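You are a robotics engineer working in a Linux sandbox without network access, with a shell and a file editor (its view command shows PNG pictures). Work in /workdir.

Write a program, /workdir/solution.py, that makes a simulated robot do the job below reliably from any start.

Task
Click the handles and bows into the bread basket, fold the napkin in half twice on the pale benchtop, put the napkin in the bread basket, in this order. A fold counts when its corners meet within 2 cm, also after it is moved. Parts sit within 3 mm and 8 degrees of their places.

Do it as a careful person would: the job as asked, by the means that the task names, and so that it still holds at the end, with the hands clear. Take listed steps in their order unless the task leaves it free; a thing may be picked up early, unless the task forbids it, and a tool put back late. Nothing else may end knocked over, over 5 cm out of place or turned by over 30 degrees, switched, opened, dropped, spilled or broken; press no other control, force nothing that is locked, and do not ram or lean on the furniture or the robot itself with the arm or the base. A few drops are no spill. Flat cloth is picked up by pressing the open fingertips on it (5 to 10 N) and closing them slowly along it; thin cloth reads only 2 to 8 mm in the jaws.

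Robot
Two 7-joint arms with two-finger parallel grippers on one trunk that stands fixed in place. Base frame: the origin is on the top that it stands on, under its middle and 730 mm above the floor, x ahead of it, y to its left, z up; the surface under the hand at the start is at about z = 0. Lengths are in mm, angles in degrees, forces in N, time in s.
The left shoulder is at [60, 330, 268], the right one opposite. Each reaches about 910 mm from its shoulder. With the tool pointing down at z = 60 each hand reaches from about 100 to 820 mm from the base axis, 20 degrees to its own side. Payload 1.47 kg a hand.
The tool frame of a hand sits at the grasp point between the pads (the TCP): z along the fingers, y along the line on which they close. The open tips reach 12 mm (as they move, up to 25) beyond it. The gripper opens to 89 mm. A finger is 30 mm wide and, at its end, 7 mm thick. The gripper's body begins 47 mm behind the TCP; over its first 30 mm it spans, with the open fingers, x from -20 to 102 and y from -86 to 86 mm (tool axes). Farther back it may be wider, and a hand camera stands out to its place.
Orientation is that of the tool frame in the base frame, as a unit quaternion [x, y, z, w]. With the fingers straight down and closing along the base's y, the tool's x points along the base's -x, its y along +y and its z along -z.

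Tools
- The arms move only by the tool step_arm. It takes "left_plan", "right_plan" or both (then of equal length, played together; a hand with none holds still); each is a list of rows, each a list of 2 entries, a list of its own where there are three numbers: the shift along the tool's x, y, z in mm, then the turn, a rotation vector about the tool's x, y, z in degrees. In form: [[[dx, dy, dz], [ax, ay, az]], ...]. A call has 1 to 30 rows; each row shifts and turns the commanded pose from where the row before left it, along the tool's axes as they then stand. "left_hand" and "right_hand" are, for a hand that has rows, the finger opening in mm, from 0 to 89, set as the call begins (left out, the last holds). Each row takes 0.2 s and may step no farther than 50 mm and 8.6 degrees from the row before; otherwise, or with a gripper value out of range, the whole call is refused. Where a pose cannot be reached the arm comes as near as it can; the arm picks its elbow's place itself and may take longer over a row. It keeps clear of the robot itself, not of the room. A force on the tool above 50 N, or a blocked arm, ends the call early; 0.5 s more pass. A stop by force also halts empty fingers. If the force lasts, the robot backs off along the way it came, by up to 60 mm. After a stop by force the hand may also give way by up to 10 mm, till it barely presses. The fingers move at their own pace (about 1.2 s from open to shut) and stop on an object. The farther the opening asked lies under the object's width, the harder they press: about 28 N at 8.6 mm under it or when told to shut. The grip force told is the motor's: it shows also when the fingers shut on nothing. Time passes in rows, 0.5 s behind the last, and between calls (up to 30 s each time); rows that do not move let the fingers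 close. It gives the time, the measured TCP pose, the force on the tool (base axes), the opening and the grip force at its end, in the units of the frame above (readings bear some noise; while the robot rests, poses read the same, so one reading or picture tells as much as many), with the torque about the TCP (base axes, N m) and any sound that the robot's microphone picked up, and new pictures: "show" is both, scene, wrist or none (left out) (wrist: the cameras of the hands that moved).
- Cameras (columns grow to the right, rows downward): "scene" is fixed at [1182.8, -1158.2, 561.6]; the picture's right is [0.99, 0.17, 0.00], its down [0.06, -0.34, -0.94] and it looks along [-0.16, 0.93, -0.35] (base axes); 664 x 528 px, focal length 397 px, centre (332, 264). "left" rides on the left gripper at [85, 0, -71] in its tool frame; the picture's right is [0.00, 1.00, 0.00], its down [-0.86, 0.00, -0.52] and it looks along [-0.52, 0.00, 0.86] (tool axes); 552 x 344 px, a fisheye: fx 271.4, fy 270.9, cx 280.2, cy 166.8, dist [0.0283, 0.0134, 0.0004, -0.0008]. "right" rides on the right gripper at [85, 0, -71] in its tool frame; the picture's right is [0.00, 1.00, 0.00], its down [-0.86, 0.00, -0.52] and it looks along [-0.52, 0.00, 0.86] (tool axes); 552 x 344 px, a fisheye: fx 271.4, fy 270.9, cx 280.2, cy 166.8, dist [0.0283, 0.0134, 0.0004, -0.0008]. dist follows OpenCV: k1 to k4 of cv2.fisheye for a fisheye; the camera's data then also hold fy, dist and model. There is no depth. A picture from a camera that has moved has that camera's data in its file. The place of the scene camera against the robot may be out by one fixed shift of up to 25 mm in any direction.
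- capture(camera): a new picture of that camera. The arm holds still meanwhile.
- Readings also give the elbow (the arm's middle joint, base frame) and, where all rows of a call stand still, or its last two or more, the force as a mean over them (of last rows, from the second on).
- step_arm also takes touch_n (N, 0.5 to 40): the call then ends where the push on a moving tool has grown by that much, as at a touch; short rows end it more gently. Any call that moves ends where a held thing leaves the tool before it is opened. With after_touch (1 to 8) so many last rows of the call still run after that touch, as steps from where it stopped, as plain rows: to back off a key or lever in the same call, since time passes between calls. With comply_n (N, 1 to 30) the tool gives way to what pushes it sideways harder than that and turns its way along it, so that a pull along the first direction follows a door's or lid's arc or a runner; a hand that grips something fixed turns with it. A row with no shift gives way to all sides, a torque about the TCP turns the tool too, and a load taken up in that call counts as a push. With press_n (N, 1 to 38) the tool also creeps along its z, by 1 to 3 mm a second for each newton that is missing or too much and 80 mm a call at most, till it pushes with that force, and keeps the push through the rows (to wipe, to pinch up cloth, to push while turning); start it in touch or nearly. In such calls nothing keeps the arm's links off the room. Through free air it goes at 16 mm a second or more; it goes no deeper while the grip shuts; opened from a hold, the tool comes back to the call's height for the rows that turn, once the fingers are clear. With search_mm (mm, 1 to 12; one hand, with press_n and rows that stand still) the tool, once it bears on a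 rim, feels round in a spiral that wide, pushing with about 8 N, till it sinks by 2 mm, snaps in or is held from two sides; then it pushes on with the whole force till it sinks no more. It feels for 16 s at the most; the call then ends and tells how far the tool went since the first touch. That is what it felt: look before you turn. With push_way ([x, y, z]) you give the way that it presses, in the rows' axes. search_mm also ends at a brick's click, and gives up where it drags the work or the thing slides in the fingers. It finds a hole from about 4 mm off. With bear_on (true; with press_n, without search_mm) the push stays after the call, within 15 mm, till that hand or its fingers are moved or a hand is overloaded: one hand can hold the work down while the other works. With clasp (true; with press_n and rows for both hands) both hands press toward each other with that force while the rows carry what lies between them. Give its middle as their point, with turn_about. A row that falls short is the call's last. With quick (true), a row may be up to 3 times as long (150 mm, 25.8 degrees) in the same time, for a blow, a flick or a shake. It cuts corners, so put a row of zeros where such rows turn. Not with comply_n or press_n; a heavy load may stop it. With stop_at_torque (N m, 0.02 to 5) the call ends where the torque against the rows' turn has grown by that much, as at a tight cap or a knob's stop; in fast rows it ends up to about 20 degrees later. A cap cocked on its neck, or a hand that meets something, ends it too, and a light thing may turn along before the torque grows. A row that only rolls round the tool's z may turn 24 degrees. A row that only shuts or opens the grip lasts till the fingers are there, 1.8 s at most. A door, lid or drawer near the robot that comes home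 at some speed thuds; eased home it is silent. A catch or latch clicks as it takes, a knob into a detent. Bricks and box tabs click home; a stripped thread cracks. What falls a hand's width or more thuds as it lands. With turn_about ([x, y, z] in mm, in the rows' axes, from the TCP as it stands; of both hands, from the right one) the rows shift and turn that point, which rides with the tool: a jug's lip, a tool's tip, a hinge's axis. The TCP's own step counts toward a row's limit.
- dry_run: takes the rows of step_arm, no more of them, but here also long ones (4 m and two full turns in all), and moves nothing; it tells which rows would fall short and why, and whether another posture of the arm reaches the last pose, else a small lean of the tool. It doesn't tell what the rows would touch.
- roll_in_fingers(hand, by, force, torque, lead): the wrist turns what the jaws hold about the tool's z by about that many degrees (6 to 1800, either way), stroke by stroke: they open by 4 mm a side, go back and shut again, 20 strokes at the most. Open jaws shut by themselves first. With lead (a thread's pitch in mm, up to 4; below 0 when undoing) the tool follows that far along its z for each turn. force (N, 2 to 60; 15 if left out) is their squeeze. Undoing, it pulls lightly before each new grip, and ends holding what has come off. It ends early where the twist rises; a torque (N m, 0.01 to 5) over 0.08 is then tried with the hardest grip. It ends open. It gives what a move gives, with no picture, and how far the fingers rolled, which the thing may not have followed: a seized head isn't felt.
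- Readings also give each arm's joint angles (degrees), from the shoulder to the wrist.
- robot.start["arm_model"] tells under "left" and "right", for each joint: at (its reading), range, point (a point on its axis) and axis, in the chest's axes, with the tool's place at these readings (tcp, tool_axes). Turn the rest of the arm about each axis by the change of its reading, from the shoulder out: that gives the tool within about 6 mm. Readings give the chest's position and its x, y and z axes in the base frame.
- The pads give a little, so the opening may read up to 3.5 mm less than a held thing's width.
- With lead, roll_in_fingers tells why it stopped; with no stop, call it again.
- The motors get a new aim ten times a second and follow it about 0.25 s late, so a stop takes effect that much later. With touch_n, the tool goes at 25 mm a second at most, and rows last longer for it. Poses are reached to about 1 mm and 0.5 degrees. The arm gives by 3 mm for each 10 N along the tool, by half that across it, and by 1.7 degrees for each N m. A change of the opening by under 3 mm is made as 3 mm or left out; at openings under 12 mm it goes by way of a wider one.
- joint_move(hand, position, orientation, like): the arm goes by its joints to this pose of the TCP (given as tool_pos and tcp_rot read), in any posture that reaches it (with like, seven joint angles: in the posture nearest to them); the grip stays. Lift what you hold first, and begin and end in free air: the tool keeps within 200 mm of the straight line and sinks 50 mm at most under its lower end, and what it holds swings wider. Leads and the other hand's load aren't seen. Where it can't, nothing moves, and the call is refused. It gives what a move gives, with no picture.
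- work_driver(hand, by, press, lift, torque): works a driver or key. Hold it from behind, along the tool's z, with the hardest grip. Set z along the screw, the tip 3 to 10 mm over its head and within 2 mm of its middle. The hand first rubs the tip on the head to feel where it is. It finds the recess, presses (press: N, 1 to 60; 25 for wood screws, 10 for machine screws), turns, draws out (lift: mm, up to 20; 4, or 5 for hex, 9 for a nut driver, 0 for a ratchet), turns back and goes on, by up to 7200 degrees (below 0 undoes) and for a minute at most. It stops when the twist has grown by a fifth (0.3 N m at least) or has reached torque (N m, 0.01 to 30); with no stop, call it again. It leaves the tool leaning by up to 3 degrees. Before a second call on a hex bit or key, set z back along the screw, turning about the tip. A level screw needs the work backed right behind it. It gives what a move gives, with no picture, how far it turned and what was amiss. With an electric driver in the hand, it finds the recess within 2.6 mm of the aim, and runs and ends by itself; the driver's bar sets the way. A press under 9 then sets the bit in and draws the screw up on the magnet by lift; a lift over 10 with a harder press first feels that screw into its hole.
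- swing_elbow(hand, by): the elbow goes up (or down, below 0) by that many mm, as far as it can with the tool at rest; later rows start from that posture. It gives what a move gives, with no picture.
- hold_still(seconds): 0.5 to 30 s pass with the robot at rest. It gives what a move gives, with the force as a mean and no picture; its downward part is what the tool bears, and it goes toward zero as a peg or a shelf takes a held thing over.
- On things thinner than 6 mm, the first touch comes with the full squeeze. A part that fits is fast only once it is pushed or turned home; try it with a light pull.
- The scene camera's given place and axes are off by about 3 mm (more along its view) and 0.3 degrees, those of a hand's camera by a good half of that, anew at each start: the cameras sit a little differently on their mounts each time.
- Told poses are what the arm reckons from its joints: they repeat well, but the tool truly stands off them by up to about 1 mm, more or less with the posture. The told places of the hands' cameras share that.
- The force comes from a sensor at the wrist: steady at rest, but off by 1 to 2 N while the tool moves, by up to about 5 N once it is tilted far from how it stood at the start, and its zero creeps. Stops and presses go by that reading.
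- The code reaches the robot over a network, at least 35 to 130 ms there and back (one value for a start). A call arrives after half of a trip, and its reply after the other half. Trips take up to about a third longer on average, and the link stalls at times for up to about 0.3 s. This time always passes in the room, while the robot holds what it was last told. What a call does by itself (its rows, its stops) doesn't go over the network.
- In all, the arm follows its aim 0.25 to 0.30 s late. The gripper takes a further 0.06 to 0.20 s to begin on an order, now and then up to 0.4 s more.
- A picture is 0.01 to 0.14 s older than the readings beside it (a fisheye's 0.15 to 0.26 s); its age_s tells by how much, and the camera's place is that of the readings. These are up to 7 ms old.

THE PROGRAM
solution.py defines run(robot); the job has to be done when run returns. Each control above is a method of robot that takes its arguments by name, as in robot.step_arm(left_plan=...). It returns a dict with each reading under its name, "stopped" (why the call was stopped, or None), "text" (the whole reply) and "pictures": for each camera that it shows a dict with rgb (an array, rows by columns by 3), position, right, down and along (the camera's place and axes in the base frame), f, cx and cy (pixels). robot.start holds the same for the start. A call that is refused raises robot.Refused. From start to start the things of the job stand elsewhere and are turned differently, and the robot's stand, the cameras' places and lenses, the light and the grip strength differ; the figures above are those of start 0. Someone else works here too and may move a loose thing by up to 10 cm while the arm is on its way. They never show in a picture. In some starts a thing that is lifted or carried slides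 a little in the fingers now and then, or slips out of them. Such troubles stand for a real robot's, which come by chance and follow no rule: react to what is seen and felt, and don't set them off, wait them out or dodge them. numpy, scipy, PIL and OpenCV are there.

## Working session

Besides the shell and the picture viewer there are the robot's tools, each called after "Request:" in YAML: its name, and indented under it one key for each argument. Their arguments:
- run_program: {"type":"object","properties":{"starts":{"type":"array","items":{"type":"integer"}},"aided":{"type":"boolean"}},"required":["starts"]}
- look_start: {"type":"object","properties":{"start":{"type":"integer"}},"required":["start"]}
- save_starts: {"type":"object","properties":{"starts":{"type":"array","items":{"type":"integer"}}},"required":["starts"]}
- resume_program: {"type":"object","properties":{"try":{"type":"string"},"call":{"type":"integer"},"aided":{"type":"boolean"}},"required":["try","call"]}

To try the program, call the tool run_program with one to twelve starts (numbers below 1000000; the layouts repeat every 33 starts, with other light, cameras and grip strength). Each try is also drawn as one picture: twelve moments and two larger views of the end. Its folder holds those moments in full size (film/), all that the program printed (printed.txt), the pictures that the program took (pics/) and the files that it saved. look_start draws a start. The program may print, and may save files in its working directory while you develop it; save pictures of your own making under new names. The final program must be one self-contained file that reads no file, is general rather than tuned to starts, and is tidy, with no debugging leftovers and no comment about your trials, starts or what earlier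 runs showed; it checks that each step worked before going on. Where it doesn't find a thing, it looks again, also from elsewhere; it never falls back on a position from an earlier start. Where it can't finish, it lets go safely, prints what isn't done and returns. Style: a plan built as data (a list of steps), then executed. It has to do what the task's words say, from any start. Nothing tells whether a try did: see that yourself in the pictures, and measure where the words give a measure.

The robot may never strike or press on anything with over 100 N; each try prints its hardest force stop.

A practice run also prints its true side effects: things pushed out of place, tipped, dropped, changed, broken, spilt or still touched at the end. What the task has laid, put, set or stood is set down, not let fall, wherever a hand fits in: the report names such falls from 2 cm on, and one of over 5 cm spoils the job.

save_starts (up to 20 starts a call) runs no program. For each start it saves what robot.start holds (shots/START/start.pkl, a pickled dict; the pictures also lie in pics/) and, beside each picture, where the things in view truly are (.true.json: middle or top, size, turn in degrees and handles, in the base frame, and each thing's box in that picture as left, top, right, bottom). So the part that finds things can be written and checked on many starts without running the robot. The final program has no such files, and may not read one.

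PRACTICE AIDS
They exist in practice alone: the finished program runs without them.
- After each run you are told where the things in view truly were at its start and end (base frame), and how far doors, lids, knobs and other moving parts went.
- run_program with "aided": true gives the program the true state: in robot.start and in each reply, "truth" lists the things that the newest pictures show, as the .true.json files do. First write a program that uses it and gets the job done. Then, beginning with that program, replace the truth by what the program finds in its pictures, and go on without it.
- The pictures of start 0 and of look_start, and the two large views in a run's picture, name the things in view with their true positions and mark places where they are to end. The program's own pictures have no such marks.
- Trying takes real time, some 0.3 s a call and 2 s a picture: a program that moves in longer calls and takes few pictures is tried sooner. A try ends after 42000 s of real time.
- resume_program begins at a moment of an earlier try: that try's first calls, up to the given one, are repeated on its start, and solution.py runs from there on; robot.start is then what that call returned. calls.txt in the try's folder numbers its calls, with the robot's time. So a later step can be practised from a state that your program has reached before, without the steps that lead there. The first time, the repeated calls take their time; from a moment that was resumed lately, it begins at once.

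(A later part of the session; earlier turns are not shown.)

```bash
cd /workdir; cat src/k_parts.py | head -c 29000
```

```text
# ---------------------------------------------------------------- handling the handles and bows

MOST_LEAN = 63            # of the hand
MOST_SKEW = 4.5           # of a bow against the rim
SIDE_GRIP = Pose(np.array([0, 18, 12]), pointing(-90, 40))      # the hand, in the frame of a part that it takes up from its side
TIP_FACE = np.array([(x, y, tip_depth(0)) for x in range(-15, 16) for y in range(-7, 8)])      # of the shut fingers
SPOTS = np.mgrid[-14:14.1:0.5, -10:10.1:0.5].reshape(2, -1).T   # where holes may be, along and across the rim, against their seen place


def lying(kind, p, yaw, roll):
    """The pose of a part that lies on the bench."""
    R = turn([0, 0, yaw]) @ turn([roll, 0, 0])
    return Pose(at_height(p, 1.5 - (kind.shape @ R[2]).min()), R)


def both_ways(pose):
    """A part's pose and the one that looks the same."""
    return [pose, turned(pose, [0, 0, 180])]


def sinkage(grip, pose):
    """How much too low the hand is at a pose to keep off the bench, open or shut on a part."""
    points = np.vstack([hand_points(grip.opening), hand_points(grip.width)])
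    return (np.where(points[:, 2] > 0, 0.5, 10) - pose.to_base(points)[:, 2]).max()


def awkwardness(grip, pose, boxes, spare=1.2):
    """The cost of the hand's lean at a pose; endless where it has no room to spare, open or shut on a part."""
    lean = tilt(-pose.R[:, 2])
    if lean > MOST_LEAN or sinkage(grip, pose) > 0 or min(room(pose, opening, boxes) for opening in (grip.opening, grip.width)) < spare:
        return np.inf
    return (lean / 35) ** 2


def put_pose(grip, held, target, boxes, spare=1.2):
    """The cost and the pose with which a hand brings a part to a target, or as close above it as the bench lets it."""
    pose = target.carrying(held.inverse())
    drop = max(0, sinkage(grip, pose) + 0.1)
    pose = pose.shifted(drop * UP)
    return (drop / 5) ** 2 + awkwardness(grip, pose, boxes, spare) if drop < 14 else np.inf, pose


def grip_poses(grip, part):
    """The poses in which a hand can close on a part, with costs that rise as less of it lies squarely on the pads."""
    frames = [(part.R @ R, cost) for R, cost in grip.turns]
    first = frames[0][0]
    line = first[:, 0]
    askew = [(at_height(line, 0), FIRM)] + [(turn([0, 0, angle]) @ line, FIRM + 2) for angle in (20, -20)]
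    frames += [(bending(line, other) @ first, cost) for other, cost in askew if len(grip.turns) == 1 and unit(other) @ line < 0.99]
    tips = hand_points(grip.width)[:30]
    for (frame, more), flip, roll in itertools.product(frames, (0, 180), range(-grip.most_roll, grip.most_roll + 1, 10)):
        R = frame @ turn([0, 0, flip]) @ turn([roll, 0, 0]) @ pointing(90)
        across, _, along = (grip.face @ part.R.T @ R).T
        for aside, back in grip.holds if tilt(-R[:, 2]) < MOST_LEAN else ():
            share = np.mean((np.abs(across + aside) < 14) & (along < back - 1))
            pose = Pose(part.to_base(grip.point) - R @ [aside, 0, tip_depth(grip.width) - back], R)
            if share > 0.25 and part.to_own(pose.to_base(tips))[:, 2].max() < grip.under:
                yield more + 2 / share - 2 + (aside / 13) ** 4, pose


class PartsWork:
    """Takes the handles and bows to their seats and clicks them in."""

    def __init__(self, scene):
        self.scene, self.rig = scene, scene.rig
        self.arm = self.kind = self.grip = None      # the hand that holds a part, and how
        self.held = None                             # the part's pose in its tool frame
        self.firm = False                            # whether that grip is meant for the seat
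        self.laid = []                               # where a part was last let go
        self.standing = []                           # the pose of a handle that stands loosely at its seat
        self.failed = []                             # the arms and poses with which a move went wrong or was in vain
        self.misses = 0                              # of handles in the rack
        self.slants = []                             # of the present part against the fingers, each time that it was laid down again

    # ---- planning

    def strain(self, arm, pose, back=UP):
        """The cost of coming up to a pose; it is higher where that has gone wrong before."""
        start = pose.shifted(20 * back)
        failures = sum(one is arm and norm(other.p - pose.p) < 20 and norm(turn_of(other.R.T @ pose.R)) < 15 for one, other in self.failed)
        return arm.strain(start.lifted_to(LOW_TRAVEL_Z), start, pose) + 4 * failures if failures < 2 else np.inf

    def ways(self, grip, part, seat):
        """The costs of taking a part to its seat, or to some place on the bench; with the hand's poses on the way."""
        seated = [(0, target, self.rig.boxes) for target in both_ways(self.scene.basket.carrying(seat.place))]
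        laid = [(8 + cost, target, ()) for roll, cost in seat.kind.rests.items() for target in both_ways(lying(seat.kind, part.p, 0, roll))]
        best = {}
        for cost, pose in cheapest(grip_poses(grip, part)):
            held = pose.inverse().carrying(part)
            lean = awkwardness(grip, pose, self.rig.boxes) + sum(6 * (abs(slant - tilt(held.R[:, 2])) < 6) for slant in self.slants)
            for more, target, boxes in seated * int(cost < FIRM) + laid if np.isfinite(lean) else ():
                key = pose.R.tobytes(), target.R.tobytes(), bool(boxes)
                if tilt(-target.R @ held.R[2]) < MOST_LEAN and cost + lean + more < best.get(key, [np.inf])[0]:
                    putting, put = put_pose(grip, held, target, boxes)
                    option = cost + lean + more + putting, [pose, put] if boxes else [pose]
                    best[key] = min(best.get(key, option), option, key=lambda option: option[0])
        return best.values()

    def plan(self, part, seat):
        """The cost of the next move of a part, and how it is held, by which arm and at which poses."""
        def with_arms(poses):
            return [(sum(map(self.strain, (arm, arm), poses, (-poses[0].R[:, 2], UP))), (arm, poses)) for arm in self.rig.arms]

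        self.scene.mark(without=part)
        for more, grip in zip(itertools.count(0, 50), seat.kind.grips):
            for cost, (arm, poses) in best_first(self.ways(grip, part, seat), with_arms):
                return cost + more, grip, arm, poses
        return np.inf, None, None, None

    def put_pose(self, target):
        """The cost and the pose with which the hand brings the held part to a target."""
        rough = [put_pose(self.grip, self.held, pose, self.rig.boxes, spare=0.2) for pose in both_ways(target)]
        return next(best_first(rough, lambda pose: [(self.strain(self.arm, pose), pose)]), (np.inf, None))

    def seat_pose(self, seat):
        return self.put_pose(self.scene.basket.carrying(seat.place).shifted(2 * UP))[1] if self.firm else None

    def fingertip_poses(self, p, yaw):
        """The arms and poses with which the lowest part of the shut fingertips can be set on a point, the handiest first."""
        options = []
        for arm, quarter in itertools.product(self.rig.arms, range(4)):
            R = arm.easiest(p + 25 * UP, yaw + 90 * quarter).R
            pose = Pose(p - np.average(TIP_FACE @ R.T, 0, np.exp(-2 * TIP_FACE @ R[2])), R)
            if room(pose, 0, self.rig.boxes) > 3:
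                options.append((self.strain(arm, pose) + tilt(-R[:, 2]) / 3, arm, pose))
        return [option for _, *option in cheapest(options)]

    def free_spots(self, *arms):
        """A few free places on the bench, well in from its edges, that suit some arms."""
        own = np.array([(u, depth, 0) for u in range(-440, 441, 40) for depth in range(130, 380, 40)])
        spots = self.rig.bench.to_base(own)
        free = np.min([box.distance(spots) for box in self.rig.boxes], 0)
        costs = sum((apart(spots, arm.base) / 100 - 4.7) ** 2 for arm in arms)
        costs += sum(np.maximum(0, 380 - apart(spots, arm.base)) / 30 for arm in self.rig.arms) ** 2
        costs += (np.maximum(0, 130 - free) / 30) ** 2 + (np.maximum(0, 220 - own[:, 1]) / 50) ** 2
        chosen = []
        for spot in spots[np.argsort(costs + 1000 * (free < 55))]:
            if len(chosen) < 4 and all(apart(spot, other) > 90 for other in chosen):
                chosen.append(spot)
        return chosen

    def stages(self, seat):
        """Yields places, with the hand's poses, at which to lay the held part so that it can best go on to its seat."""
        kind, goals = seat.kind, both_ways(self.scene.basket.carrying(seat.place))
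        taker = min(self.rig.arms, key=lambda arm: min(self.strain(arm, goal.carrying(SIDE_GRIP)) for goal in goals))

        def with_rests(place):
            return [(more + cost, (place[0], pose)) for roll, more in kind.rests.items()
                    for cost, pose in [self.put_pose(lying(kind, *place, roll))]]

        places = itertools.product(self.free_spots(self.arm, taker), range(0, 360, 30))
        rough = [(min(30, self.strain(taker, pose) + awkwardness(BY_LOOPS, pose, self.rig.boxes)), place)
                 for place in places for pose in [lying(kind, *place, 90).carrying(SIDE_GRIP).shifted(12 * UP)]]
        return (option for _, option in best_first(rough, with_rests))

    # ---- moves

    def approach(self, arm, pose, back, beyond=0, **options):
        """Comes up to a pose against the way of back, feeling its way; gives how far short it stopped."""
        rig = self.rig
        start = pose.shifted(20 * back)
        if not rig.try_travel(arm, start, pose):
            self.failed += [(arm, pose)] * 2
            raise Setback(f"the {arm.name} arm can't get there")
        rig.reach(arm, start.lifted_to(max(start.p[2] + 10, 115)), **options)
        if not rig.glide(arm, start, stride=5, touch_n=6):
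            rig.reach(arm, start)
            rig.glide(arm, pose.shifted(-beyond * back), stride=3, touch_n=3)
        return (arm.pose.p - pose.p) @ back

    def take(self, parts, seat, wider=0):
        """Takes up the part that is easiest to get at, and gives its pose."""
        rig, kind = self.rig, seat.kind
        plans = cheapest((*self.plan(part, seat), part) for part in parts)
        if not parts:
            raise Setback(f"the {kind.name} is not where it was")
        if not plans:
            self.draw_free(parts[0], kind)
            raise Setback(f"no hand gets at the {kind.name}")
        _, grip, arm, (pose, *onward), part = plans[0]
        self.failed.append((arm, pose))
        if self.approach(arm, pose, -pose.R[:, 2], opening=grip.opening + wider) > 4:
            raise Setback(f"the fingers met something on their way to the {kind.name}")
        rig.wait(arm, 1, opening=0)
        self.arm, self.kind, self.grip, self.held, self.firm = arm, kind, grip, arm.pose.inverse().carrying(part), bool(onward)
        if not self.holds():
            self.release()
            raise Setback(f"the fingers missed the {kind.name}")
        self.failed.pop()
        arm.hang = 50 * (kind is HANDLE)
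        rig.glide(arm, arm.pose.shifted(20 * UP), stride=5)
        rig.rise(arm)
        return part

    def draw_free(self, part, kind):
        """Draws a part that lies too close to something into the open, under the shut fingertips."""
        rig, top = self.rig, part.to_base(kind.grips[0].point) + 8 * UP
        walls = [box for box in rig.boxes if box.pose.p[2] + box.half[2] > part.p[2]]

        def freedom(shift):
            way_there = top + np.outer((0.3, 0.6, 1), shift)
            return np.min([box.distance(way_there) for box in walls], 0).clip(None, 70).sum() - apart(top + shift, goal) / 3

        for arm, pose in self.fingertip_poses(top, self.scene.yaw)[:1] if top[2] < RIM_Z else ():
            goal = self.free_spots(arm)[0]
            shift = max((45 * way(yaw) for yaw in range(0, 360, 15)), key=freedom)
            if self.approach(arm, pose, UP, beyond=12, opening=0) < 15:
                rig.glide(arm, arm.pose.shifted(shift), stride=3, press_n=4)
                self.laid = [part.p + shift / 2]
            rig.rise(arm)

    def holds(self):
        return self.arm is not None and 0.7 * self.grip.width < self.arm.opening < self.grip.width + 5

    def check_held(self):
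        if not self.holds():
            self.rig.losses.append(at_height(self.arm.pose.p, 0))
            raise Setback(f"the {self.kind.name} has slipped")

    def check_steady(self):
        self.check_held()
        angle = self.grip is BY_FOOT and swing_of(self.rig.see(self.arm), self.arm.pose.carrying(self.held))
        if angle:
            self.held = swung(self.held, angle)
            raise Setback("the handle has swung in the fingers")

    def measure(self):
        """Looks whether a bow has slid in the fingers; what the camera can tell is the part across its line of sight."""
        self.check_held()
        if self.grip is BY_LOOPS:
            tool, view = self.arm.pose, self.rig.see(self.arm)
            bow = tool.carrying(Pose(self.held.p * [1, 0, 1], self.held.R))
            sight = unit(bow.p - view.eye.p)
            shifts = np.array([0.7 * sight, tool.R[:, 1], 4 * np.cross(sight, tool.R[:, 1])])
            bow, match = fit_bow([BowSight(view, bow.p, self.arm.opening)], bow, shifts, (2, 2, 2), 300, trust=6)
            self.held = tool.inverse().carrying(bow)
            self.firm &= match > 170

    def release(self):
        arm, opening, rig = self.arm, self.grip.opening, self.rig
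        for _ in range(3):
            rig.wait(arm, 2, opening=opening)
            if arm.opening > opening - 4:
                break
        self.arm, arm.hang = None, 0
        rig.glide(arm, arm.pose.shifted(-25 * arm.pose.R[:, 2]), stride=8)
        rig.rise(arm)

    def lay(self, stages=()):
        """Sets what the hand holds down at the first of some places that it gets to, or else anyhow.

        A handle that hangs on the shut fingers is brought down aslant, so that it comes to lie."""
        arm = self.arm
        anyhow = ((spot, turned(arm.easiest(spot + (34 + arm.hang) * UP, heading(spot - arm.base)), [-14, 0, 0])) for spot in self.free_spots(arm))
        for place, pose in itertools.chain(itertools.islice(stages, 4), anyhow):
            with contextlib.suppress(Setback):
                self.approach(arm, pose, UP + 0.7 * at_height(pose.R[:, 1], 0) * (arm.opening <= 2), beyond=4 + arm.hang)
                break
        else:
            raise Setback(f"there is no place to set the {self.kind.name} down")
        self.laid = [place] if arm.opening > 2 else []
        self.rig.losses += [place] * (arm.opening <= 2)
        self.failed.append((arm, pose))
        self.release()

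    def insert(self, seat):
        """Brings the held part over its seat as that stands now, and feels its pegs into the holes."""
        arm, pose = self.arm, self.seat_pose(seat)
        if pose is not None:
            self.scene.find_seat(seat, arm, heading(pose.R[:, 1]) - 90)
            self.measure()
            pose = self.seat_pose(seat)
        if pose is None:
            raise Setback(f"the {arm.name} hand can't bring the {seat.name} to its seat")
        self.failed.append((arm, pose))
        self.rig.snapped = False
        self.feel_in(pose, seat)
        self.failed.pop()

    def feel_in(self, pose, seat):
        """Dabs the pegs on the rim where the holes are likeliest, till they sink in. Close to its hole, a peg's point dips a little."""
        rig, arm, axes = self.rig, self.arm, (self.scene.basket.R @ seat.place.R).T[:2]

        def dab(spot):
            rim = max(heights[-5:])
            hover = max(rim + 2.5, pose.p[2] + PEG_LENGTH)
            rig.glide(arm, arm.pose.lifted_to(hover), pose.shifted(spot @ axes).lifted_to(hover), stride=10)
            rig.glide(arm, arm.pose.lifted_to(rim - 7), stride=2, touch_n=4)
            self.check_steady()
            if rim - arm.pose.p[2] < 5:
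                heights.append(arm.pose.p[2])
            return axes @ (arm.pose.p - pose.p), max(0, rim - arm.pose.p[2])

        self.approach(arm, pose.shifted(6 * axes[0]), UP, beyond=6)      # beside the holes, to feel how high the rim is
        self.check_steady()
        heights, borne = [arm.pose.p[2]], [0]                            # borne: how far across it the rim has been felt
        odds = (1 + norm(2 * SPOTS / seat.kind.doubt) ** 2) ** -2
        for _ in range(seat.kind.dabs if -4 < heights[0] - pose.p[2] < 17 else 0):
            spot = SPOTS[odds.argmax()]
            at, dip = dab(spot)
            off = norm(SPOTS - at)
            if rig.snapped or dip >= 5 and min(borne) - 1.5 < at[1] < max(borne) + 1.5:
                return
            if dip < 5:
                odds *= 0.05 + np.exp(-(dip - 1.6 * np.maximum(0, 1.9 - off)) ** 2 / 0.7)
                odds *= 1 - 0.7 * (np.minimum(off, norm(SPOTS - spot)) < 0.7)
                borne += [at[1]] * int(dip < 0.7)
            elif dab(at + [5, 0])[1] < 3:
                odds *= 0.002 + np.exp(-off ** 2)
                borne.append(at[1])
            else:                                                        # past the rim's edge
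                odds *= 0.002 + (np.sign(at[1]) * (at[1] - SPOTS[:, 1]) > 7)
        self.firm = False
        raise Setback(f"the {seat.name} does not go into its holes")

    def press(self, arm, *pushes):
        """Pushes down till something clicks, giving way sideways so that it can't jam, and eases off again."""
        rig, down, height = self.rig, (-UP @ arm.pose.R).tolist(), arm.pose.p[2]
        for push in pushes:
            if not rig.snapped and arm.pose.p[2] > height - 10:
                rig.wait(arm, 10, press_n=push, comply_n=2, push_way=down)
        rig.wait(arm, 5, press_n=2, comply_n=1, push_way=down)

    def straighten(self, bow):
        """Shuts the fingers on the sides of a bow that stands in its hole, which turns it into line; tells whether a hand could."""
        self.scene.mark(without=bow)
        options = cheapest((awkwardness(BY_SIDES, pose, self.rig.boxes) + self.strain(arm, pose), arm, pose)
                           for cost, pose in grip_poses(BY_SIDES, bow) if cost < FIRM for arm in self.rig.arms)
        for _, arm, pose in options[:1]:
            if self.approach(arm, pose, -pose.R[:, 2], opening=BY_SIDES.opening) < 4:
                self.rig.wait(arm, 3, opening=BY_SIDES.width - 4)
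            self.arm, self.grip = arm, BY_SIDES
            self.release()
        return bool(options)

    def line_up(self, seat):
        """Makes sure that a bow stands straight in its hole, for once clicked it can't be turned; else it counts as loose."""
        scene = self.scene
        for allowed in (2, MOST_SKEW, MOST_SKEW):
            scene.find_basket()
            part = scene.basket.carrying(seat.place)
            skew = min((abs(wrap(heading(bow.R[:, 0]) - heading(part.R[:, 0]), 180)) for bow in scene.look_at_bows(part.p, 200)
                        if norm(bow.p - part.p) < 6 and tilt(bow.R[:, 2]) < 25), default=90)
            if skew < allowed or skew > 35 or not self.straighten(part):
                break
        if skew >= MOST_SKEW:
            scene.filled.remove(seat)
            self.laid = [part.p]
            raise Setback(f"the {seat.name} does not stand in line")

    def press_home(self, seat):
        """Presses on a part that stands loosely in its seat, with the shut fingertips."""
        scene, rig = self.scene, self.rig
        if seat.kind is TWINE_BOW:
            self.line_up(seat)
        else:
            scene.find_basket()
        part = scene.basket.carrying(seat.place)
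        scene.mark(without=part)
        for arm, pose in self.fingertip_poses(part.p + seat.kind.shape[:, 2].max() * UP, heading(part.R[:, 0]))[:1]:
            short = self.approach(arm, pose, UP, beyond=6, opening=0)
            if -4 < short < (2.5 if seat.kind is HANDLE else 8):
                self.press(arm, 22, 38, 38)
            rig.rise(arm)
        if seat.kind is HANDLE and not rig.snapped:
            scene.filled.remove(seat)
            self.leave_standing(part)

    def leave_standing(self, handle):
        self.laid, self.standing = [handle.p], [handle]

    # ---- steps

    def fetch_handle(self, seat):
        scene = self.scene
        if self.standing:
            self.take([self.standing.pop()], seat, wider=40)
            self.laid = []
            return
        if not self.laid:
            scene.find_racked(arms=[self.plan(scene.board.carrying((scene.racked or RACK)[0]), seat)[2] or self.rig.arms[0]])
        if scene.racked and not self.laid:
            try:
                self.take([scene.board.carrying(scene.racked[0])], seat)
            except Setback:
                self.misses += 1
                if self.misses % 3 == 0:      # what hides its holes is no standing handle
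                    scene.rack = [place for place in scene.rack if place is not scene.racked[0]]
                raise
            scene.racked.pop(0)
        else:
            places, racked, self.laid = self.laid + self.rig.losses[:3], scene.racked, []
            scene.racked = list(scene.rack)      # unless it is found elsewhere
            handle = scene.find_fallen_handle(*places)
            scene.racked = racked
            handle = self.take(both_ways(handle), seat)
            self.firm &= lies_flat(handle)      # only then is it seen well enough
            self.rig.losses.clear()

    def fetch_bow(self, seat):
        scene = self.scene
        if not self.laid:
            scene.find_bows(*self.rig.losses[:3])
            self.laid = [min(scene.bows, key=lambda bow: self.plan(bow, seat)[0]).p]
        near = [bow for bow in scene.look_at_bows(self.laid.pop(), 200) if any(bow is loose for loose in scene.bows)]
        bow = self.take(near, seat)
        scene.bows = [other for other in scene.bows if other is not bow]

    def set_in(self, seat):
        """A part is set down and taken anew till it is held in a grip in which it can go into its seat."""
        for _ in range(5):
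            if not self.holds():
                (self.fetch_handle if seat.kind is HANDLE else self.fetch_bow)(seat)
                self.scene.mark()
                self.measure()
            if self.seat_pose(seat) is not None:
                break
            self.slants.append(tilt(self.held.R[:, 2]))
            self.lay(self.stages(seat))
        else:
            raise Setback(f"no grip is found for the {seat.name}")
        self.insert(seat)
        self.slants = []
        if self.grip is BY_TOP:
            self.press(self.arm, 25)
        self.release()
        self.scene.filled.append(seat)

    def click_in(self, seat):
        if seat not in self.scene.filled:
            self.set_in(seat)
        if not self.rig.snapped:
            self.press_home(seat)
        self.scene.mark()

    def check_clicked(self, seat):
        if not self.rig.snapped:
            raise Setback(f"the {seat.name} has not clicked")

    def let_go(self):
        """Sets down whatever is between the fingers, and takes the hands up."""
        if self.arm is not None and (self.arm.opening > 2 or self.kind is HANDLE):      # a handle may hang on a finger
            self.lay()
        self.arm = None
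        for arm in self.rig.arms:
            arm.hang = 0
            self.rig.rise(arm)

    def recover(self):
        """Goes on with a part that is still held well; else frees the hand and notes where the part went."""
        if self.holds():
            self.rig.rise(self.arm)
        else:
            self.let_go()
```

```bash
cd /workdir; ls runs/140_start213 runs/140_start213/film; ls runs/140_start213/pics | wc -l; sed -n 1,400p runs/140_start213/calls.txt | cut -c1-110 | sed -n '100,112p'; cat src/h_scene.py
```

```text
runs/140_start213:
calls.txt
film
film.png
pics
printed.txt
solution.py

runs/140_start213/film:
00_0s.png
01_85s.png
02_147s.png
03_298s.png
04_589s.png
05_929s.png
06_1145s.png
07_1572s.png
08_2161s.png
09_2812s.png
10_3123s.png
11_3629s.png
1494
100 190.0 s step_arm
101 191.2 s step_arm
102 192.5 s step_arm
103 193.7 s step_arm
104 195.5 s step_arm
105 198.1 s step_arm
106 199.7 s step_arm
107 201.5 s step_arm
108 202.7 s step_arm
109 204.2 s step_arm
110 207.7 s joint_move
111 208.8 s step_arm
112 209.8 s step_arm
# ---------------------------------------------------------------- the scene

class Grip(NamedTuple):
    """A way to hold a part, in the part's frame."""
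    point: tuple          # where the fingers take it
    turns: list           # that take x to a line on which they may close, with their costs
    most_roll: int        # how far the hand may be rolled about that line against the pegs
    width: float          # the jaws read up to a quarter less
    opening: float        # with which they come and go
    face: np.ndarray      # points round the grip on which a pad may bear
    holds: list           # where the point may lie on the pads: off their middle and back from their tips
    under: float = np.inf      # the height that the fingertips have to stay under


class Kind(NamedTuple):
    name: str
    grips: list           # the best first
    shape: np.ndarray     # points on its outside
    rests: dict           # the tilts at which it may be let go on the bench, with their costs
    pegs: list            # where they begin
    doubt: tuple          # how far they may be off when it is held: along the rim and across it
    dabs: int             # how often their holes are felt for before it is taken anew

    @property
    def box(self):
        return Box(level((self.shape.max(0) + self.shape.min(0)) / 2, 0), np.ptp(self.shape, axis=0) / 2)


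FIRM = 4      # the cost of a grip that just bears setting a part in
STALK = np.outer((-4, -2, 0, 2, 4), UP)
BY_TOP = Grip((0, 0, 48.5), [(turn([angle, 0, 0]) @ turn([0, 0, 90]), abs(angle) / 10) for angle in (0, 20, -20)], 40,
              11, 34, np.zeros((1, 3)), [(0, 14)])
BY_FOOT = Grip((40, 0, 12), [(np.eye(3), 0)], 120, 14, 30, STALK, [(0, 6), (10.5, 3.7), (-10.5, 3.7), (0, 3)])
BY_ROPE = Grip((0, 0, 48.5), [(turn([0, 90, 0]), FIRM)], 180, 11, 40, np.zeros((1, 3)), [(0, 10), (0, 5), (0, 2)])
BY_SIDES = Grip((0, 0, 0), [(turn([0, 0, 90]), 0)], 40, 18, 50, STALK, [(0, 9)])
BY_LOOPS = Grip((0, 0, 0), [(np.eye(3), 0)], 180, BOW_LENGTH, 58, np.array([(0, y, z) for y in range(-9, 10, 2) for z in (-3, -1, 1, 3)]),
                list(itertools.product((0, 6, -6, 11, -11, 15, -15), (8, 6.5, 5, 3.5, 2, 0, -2))))
BY_STEM = Grip((0, 0, -8), [(turn([0, 0, angle]), FIRM) for angle in range(0, 180, 30)], 180, 12, 24, STALK,
               list(itertools.product((0, 12, -12), (8, 5, 2, 0))), under=-4.5)
HANDLE = Kind("handle", [BY_TOP, BY_FOOT, BY_ROPE], ARCH, {HANDLE_REST: 0}, [(-40, 0, 0), (40, 0, 0)], (7, 3.5), 30)
TWINE_BOW = Kind("bow", [BY_LOOPS, BY_STEM], BOW, {66: 0, 78: 0, 90: 1, 100: 10, 180: 30}, [(0, 0, -12)], (3, 5), 50)
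PEG_LENGTH = 11


class Seat:
    def __init__(self, name, kind, place):
        self.name, self.kind, self.place = name, kind, place      # place: of its part, in the basket's frame


SEATS = [Seat(f"{name} handle", HANDLE, level([x, 0, RIM_Z], 90)) for name, x in (("left", RIM), ("right", -RIM))] + [
    Seat(f"{name} bow", TWINE_BOW, level([x, RIM, RIM_Z + 12], 0)) for name, x in (("left", 70), ("middle", 0), ("right", -70))]
RACK = [level([x, 0, 22], 90) for x in (-60, -110)]      # the handles on the board
BOARD_BOXES = [Box(level([0, 0, 4], 0), (130, 60, 4)), Box(level([50, 0, 11], 0), (57, 47, 11)), Box(level([-85, 0, 11], 0), (37, 52, 11))]
BASKET_BOXES = [Box(level([0, 0, 0], 0), (125, 125, 4))] + [
    Box(level(RIM * way(yaw) + RIM_Z / 2 * UP, yaw), (7.5, 125, RIM_Z / 2)) for yaw in (0, 90, 180, 270)]
LOOKOUTS = [(u, depth, 0) for depth in (200, 450) for u in (-340, 340, 0)]      # from these all of the bench is seen
CLOSE_UP = ((-70, -25), (70, -25), (0, 45))                                       # the camera's shifts for a look in depth
SWEEP = ((-70, -55), (70, -55), (70, 55), (-70, 55))


class Scene:
    """Finds things and keeps where they were last seen."""

    def __init__(self, rig):
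        self.rig = rig
        self.board = self.basket = self.napkin_at = self.heap = None
        self.rack, self.racked = list(RACK), list(RACK)      # where on the board handles may stand, and where they do
        self.bows, self.filled = [], []                      # the loose bows, and the seats with a part

    @property
    def yaw(self):
        return heading(self.rig.bench.R[:, 0])

    @property
    def area(self):
        """The frame, on the bench's front edge, of the free part between the basket and the board."""
        bench = self.rig.bench
        along = bench.R[:, 0] * np.sign(bench.R[:, 0] @ (self.basket.p - self.board.p))
        near, far = (self.basket.to_base(BASKET_EDGES[:, :3]) @ along).min(), (self.board.to_base(BOARD_EDGES[:, :3]) @ along).max()
        return bench.shifted((near - np.clip((near - far) / 2, 170, 185) - bench.p @ along) * along)

    def basket_gap(self, points):
        return np.abs(self.basket.to_own(points)[..., :2]).max(-1) - 125

    def mark(self, without=None):
        """Tells the rig what stands on the bench, but for the part at a pose."""
        groups = [(self.board, BOARD_BOXES), (self.basket, BASKET_BOXES)] + [(bow, [TWINE_BOW.box]) for bow in self.bows]
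        groups += [(self.board.carrying(place), [HANDLE.box]) for place in self.racked]
        groups += [(self.basket.carrying(seat.place), [seat.kind.box]) for seat in self.filled]
        self.rig.boxes = [Box(frame.carrying(box.pose), box.half) for frame, boxes in groups for box in boxes
                          if without is None or len(boxes) > 1 or norm(frame.p - without.p) > 10]
        self.rig.boxes += [self.heap] if self.heap else []

    def forget_heap(self):
        self.heap = None
        self.mark()

    def places(self, *first):
        """Where to look for a thing: at these places, then all over the bench."""
        return [at_height(p, 0) for p in first] + list(self.rig.bench.to_base(LOOKOUTS))

    def find_bench(self):
        """Finds the bench's front edge and its ends; if need be, the hands turn their cameras."""
        rig = self.rig
        views = [View(rig.robot.start["pictures"][arm.name], arm.opening) for arm in rig.arms]
        for lean in (-25, 50, 0):
            bench, score = locate(views, BENCH_EDGES, level([450, 0, 0], 90), (1900, 1300), np.arange(-60, 61, 2))
            if score > 0.1:
                rig.bench = bench
                return
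            rig.glide_all({arm: [turned(arm.pose, [0, lean, 0])] for arm in rig.arms})
            views += [rig.see(arm) for arm in rig.arms]
        raise Setback("the bench's edge is not in view")

    def survey(self):
        """Finds the bench and what is on it, and how the cameras sit on the hands."""
        self.find_bench()
        views, middle = [], self.rig.bench.carrying(level([0, 300, 0], 0))
        for row in np.reshape(self.places(), (2, -1, 3)):
            for place in row:
                with contextlib.suppress(Setback):
                    views += self.rig.look(place, 400)
            self.board, board = locate(views, BOARD_EDGES, middle, (1200, 640), np.arange(0, 360, 4))
            self.basket, basket = locate(views, BASKET_EDGES, middle, (1200, 640), np.arange(-45, 45, 3))
            if min(board, basket) > 0.35:
                break
        self.napkin_at = middle.p
        with contextlib.suppress(Setback):
            pose, size = Cloth(views, middle, (1200, 640), 2).rectangle(self.yaw)
            self.napkin_at, self.heap = pose.p, Box(pose, (*size / 2, 40))
        self.mark()
        self.find_board()
        views = self.find_basket()
        self.basket = max((turned(self.basket, [0, 0, yaw]) for yaw in (0, 90, 180, 270)),
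                          key=lambda pose: sum(dark_spot(views, p)[1] for p in pose.to_base(HOLES)))
        self.mark()
        for arm in sorted(self.rig.arms, key=lambda arm: arm.parked):
            views = []
            for yaw, distance in ((0, 240), (120, 330), (240, 280)):
                with contextlib.suppress(Setback):
                    views += self.rig.look(at_height(self.basket.p, RIM_Z), distance, arms=[arm], yaws=range(yaw, yaw + 90, 30))
            arm.mount = true_mount(views, self.basket)

    def check_found(self):
        if self.basket_gap(self.board.p) < 50:
            raise Setback("the basket and the board are not told apart")

    def find(self, name, edges, last, turns, distance, **how):
        """The pose of a thing and a view from right above it."""
        places = self.places(last.p)
        while places and len(places) < 12:
            place = places.pop(0)
            with contextlib.suppress(Setback):
                views = self.rig.look(place, distance, **how)
                pose, score = locate(views, edges, Pose(place, last.R), (700, 700), turns)
                if score > 0.35 and apart(pose.p, place) < 50:
                    return pose, views
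                places[:0] = [pose.p] if score > 0.35 else []
            distance = 340
        raise Setback(f"the {name} is nowhere to be seen")

    def find_board(self, **how):
        self.board, views = self.find("handle board", BOARD_EDGES, self.board, np.arange(0, 360, 4), 270, **how)
        self.mark()
        return views

    def find_basket(self, **how):
        self.basket, views = self.find("basket", BASKET_EDGES, self.basket, np.arange(-45, 45, 3), 330, shifts=((0, -40), (0, 60)), **how)
        self.mark()
        return views

    def find_seat(self, seat, arm, yaw):
        """Finds the basket and then, from close by, where exactly a seat's holes are."""
        try:
            self.find_basket(arms=[arm])
        except Setback:
            self.find_basket()
        holes = self.basket.to_base(seat.place.to_base(seat.kind.pegs))
        with contextlib.suppress(Setback):
            views = self.rig.look(holes.mean(0), 210, arms=[arm], yaws=yaw + np.array([0, -30, 30, -60, 60]))
            spots, depths = zip(*(dark_spot(views, p) for p in holes))
            if min(depths) > DARK:
                self.basket = self.basket.shifted(np.mean(spots - holes, 0))

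    def find_racked(self, **how):
        """Finds the board; a handle stands in its rack where no hole is seen empty. Of holes out of view nothing new is known."""
        views = self.find_board(**how)
        depths = [max(dark_spot(views, p)[1] for p in self.board.carrying(place).to_base(HANDLE.pegs)) for place in self.rack]
        self.racked = [place for place, depth in zip(self.rack, depths)
                       if depth < 0.4 and (depth > 0 or any(place is known for known in self.racked))]
        self.mark()

    def fallen_handle_near(self, place, distance, reach, least):
        views = self.rig.look(place, distance, SWEEP if distance > 250 else CLOSE_UP)
        for view, seat in itertools.product(views, self.filled):
            view.hide(self.basket.carrying(seat.place).to_base(seat.kind.shape))
        guesses = [locate([view], ARCH_EDGES, level(place, 0), (2 * reach, 2 * reach), np.arange(0, 360, 10))[0] for view in views]
        handle, score = max((handle_at(views, guess) for guess in guesses), key=lambda found: found[1])
        if score < (0.3 if self.basket_gap(handle.p) < 0 else least):
            raise Setback("no handle lies there")
        return handle

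    def find_fallen_handle(self, *first):
        """It is plain to see on the bench, less so in the basket, and faint on the board's wood."""
        plain = [(place, 280, 0.4) for place in self.places(*first, self.board.p, self.basket.p)]
        for place, reach, least in plain + [(self.board.p, 140, 0.2)]:
            with contextlib.suppress(Setback):
                handle = self.fallen_handle_near(place, 310, reach, least)
                return self.fallen_handle_near(at_height(handle.p, 0), 230, 80, least)
        raise Setback("the fallen handle is nowhere to be seen")

    def look_at_bows(self, place, distance):
        """Brings the loose bows round a place up to date; gives the bows, loose or not, that are close to it."""
        views = self.rig.look(place, distance, SWEEP if distance > 250 else CLOSE_UP)
        seen = [bow for bow in bows_in(views) if apart(bow.p, place) < 0.7 * distance]
        seated = [self.basket.to_base(seat.place.p) for seat in self.filled]
        self.bows = [bow for bow in self.bows if apart(bow.p, place) > 0.25 * distance and all(apart(bow.p, new.p) > 20 for new in seen)]
        self.bows += [bow for bow in seen if all(norm(bow.p - p) > 30 for p in seated)]
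        self.mark()
        return [bow for bow in seen if apart(bow.p, place) < 60]

    def find_bows(self, *first):
        """Looks round till it knows of a loose bow."""
        for place in self.places(*first, self.board.to_base([60, 0, 0]), self.basket.p):
            if not self.bows:
                with contextlib.suppress(Setback):
                    self.look_at_bows(place, 320)
        if not self.bows:
            raise Setback("no loose bow is to be seen")
```

```bash
cd /workdir; for s in 200 202 205 209 211 213 218 219 220 222 225 228; do echo -n "$s: "; tail -1 runs/140_start$s/calls.txt | cut -c1-100; done; grep -n "PATIENCE\|is_late" src/*.py; cat src/f_things.py | head -250
```

```text
200: 688 1090.3 s capture
202: 2392 4122.8 s step_arm
205: 1670 2813.5 s capture
209: 1191 1883.9 s capture
211: 1115 1842.6 s capture
213: 2017 3628.7 s capture
218: 2304 4153.1 s step_arm
219: 1951 3339.1 s capture
220: 2339 4120.3 s joint_move
222: 2565 4136.1 s step_arm
225: 1883 3115.5 s step_arm
228: 2181 3836.0 s joint_move
src/c_arm.py:4:PATIENCE = 4100           # the time after which nothing is tried anew
src/c_arm.py:203:    def is_late(self):
src/c_arm.py:204:        return self.reply["t"] > PATIENCE
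src/m_napkin.py:407:            if self.rig.is_late:
src/x_steps.py:40:            if setbacks[index] >= step.tries or rig.is_late:
# ---------------------------------------------------------------- seeing bench, board and basket

def outline(x0, x1, y0, y1, z, warmer, brighter):
    """Points on a level rectangle: place, inward normal, and how warmth and brightness rise toward the inside."""
    xs, ys = (np.linspace(a + 4, b - 4, int((b - a) / 5)) for a, b in ((x0, x1), (y0, y1)))
    return np.array([(x, y, z, 0, n, 0, warmer, brighter) for y, n in ((y0, 1), (y1, -1)) for x in xs]
                    + [(x, y, z, n, 0, 0, warmer, brighter) for x, n in ((x0, 1), (x1, -1)) for y in ys])


RIM, RIM_Z = 117.5, 46     # from the basket's middle to the middle of its rim, and the rim's height
DARK = 0.25                # how much darker than the rim an empty hole is at least
BENCH_EDGES = outline(-615, 615, 0, BENCH_DEPTH, 0, 1, 0.3)
BENCH_EDGES = BENCH_EDGES[BENCH_EDGES[:, 1] < 450]
BOARD_EDGES = np.vstack([outline(-130, 130, -60, 60, 7, 0.8, -0.5), outline(-7, 107, -47, 47, 22, 0.3, 1),
                         outline(-122, -48, -52, 52, 22, 0.2, 0.6)])
BASKET_EDGES = np.vstack([outline(-125, 125, -125, 125, RIM_Z, 1, 0), outline(-110, 110, -110, 110, RIM_Z, 0, -0.5)])
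HOLES = np.array([(x, y, RIM_Z) for x in (-RIM, RIM) for y in (-40, 40)] + [(x, RIM, RIM_Z) for x in (-70, 0, 70)])


def agreement(views, edges, pose, reach):
    """How well the views show some edges at a pose, from -1 to 1; what no view shows counts nothing."""
    total = weight = 0
    for view in views:
        points = pose.to_base([edges[:, :3] + reach * edges[:, 3:6], edges[:, :3] - reach * edges[:, 3:6]])
        inside, outside = view.sample(points, view.tones)
        seen = view.sample(points, view.free).min(0)
        total, weight = total + seen * (np.tanh((inside - outside) / 0.2) * edges[:, 6:]).sum(1), weight + seen
    return (total / np.maximum(weight, 1)).sum() / np.abs(edges[:, 6:]).sum()


def locate(views, edges, frame, size, yaws):
    """The pose, within a patch of the bench, at which the views show some edges best, and how well they do."""
    plan = Plan(frame.lifted_to(edges[:, 2].mean()), size, 4)
    slopes, weight = 0, 0
    for view in views:
        seen = plan.grow(view.sample(plan.points, view.free) > 0.99, -12)[..., None]
        down, across = np.gradient(blur(view.sample(plan.points, view.tones), 1.2), axis=(0, 1))
        slopes, weight = slopes + seen * np.tanh(np.dstack([across, down]) / 0.06), weight + seen
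    reach = int(norm(edges[:, :2]).max() / plan.cell) + 2
    slopes = np.pad(slopes / np.maximum(weight, 1), [(reach, reach)] * 2 + [(0, 0)]).astype(np.float32)
    matches = []
    for yaw in yaws:
        R, model = turn([0, 0, yaw]), np.zeros((2 * reach + 1, 2 * reach + 1, 4), np.float32)
        column, row = (edges[:, :3] @ R.T / plan.cell + reach).round().astype(int).T[:2]
        np.add.at(model, (row, column), ((edges[:, 3:6] @ R.T)[:, :2, None] * edges[:, None, 6:]).reshape(-1, 4))
        matches.append((*cv2.minMaxLoc(cv2.matchTemplate(slopes, model, cv2.TM_CCORR))[1::2], yaw))
    _, at, yaw = max(matches)
    return refine(views, edges, level(plan.place(at), yaw + heading(frame.R[:, 0])))


def refine(views, edges, pose):
    x = np.r_[pose.p[:2], heading(pose.R[:, 0])]
    for step in (5, 1.5):
        x = optimize.minimize(lambda x: -agreement(views, edges, level([*x[:2], 0], x[2]), step), x, method="Nelder-Mead",
                              options=dict(initial_simplex=x + step * np.eye(4, 3) * [1, 1, 0.4], xatol=0.03)).x
    pose = level([*x[:2], 0], x[2])
    return pose, agreement(views, edges, pose, 3)


def dark_spot(views, p):
    """The darkest small spot near a point of the basket's rim, and how much darker it is than the rim round it."""
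    plan = Plan(level(p, 0), (24, 24), 0.25)
    images = [view.sample(plan.points, view.tones)[..., 1] for view in views if view.sample(plan.points, view.free).min() > 0.99]
    if not images:
        return p, 0
    image = np.mean(images, 0)
    depth = np.where(apart(plan.points, p) < 3.5, blur(image, 14) - blur(image, 6), -1)
    return plan.points[np.unravel_index(depth.argmax(), depth.shape)], depth.max()


def true_mount(views, basket):
    """Where a camera sits against its told place, from views of the basket's holes from several sides."""
    sightings = []
    for view in views:
        spots = [dark_spot([view], p) for p in refine([view], BASKET_EDGES, basket)[0].to_base(HOLES)]
        sightings += [(view, hole, view.rays(view.pixels(p)) @ view.eye.R) for hole, (p, depth) in zip(HOLES, spots) if depth > DARK]

    def misses(x):
        mount, pose = Pose(x[:3], turn(x[3:6])), basket.carrying(level([x[6], x[7], 0], x[8]))
        own = [(view.eye.carrying(mount).to_own(pose.to_base(hole)), ray) for view, hole, ray in sightings]
        return np.r_[np.ravel([np.cross(p, ray) for p, ray in own]) / 0.7, x[:3] / 1.5, x[3:6] / 0.25, x[6:] / 20]

    x = optimize.least_squares(misses, np.zeros(9), loss="soft_l1").x
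    return Pose(x[:3], turn(x[3:6]))
```

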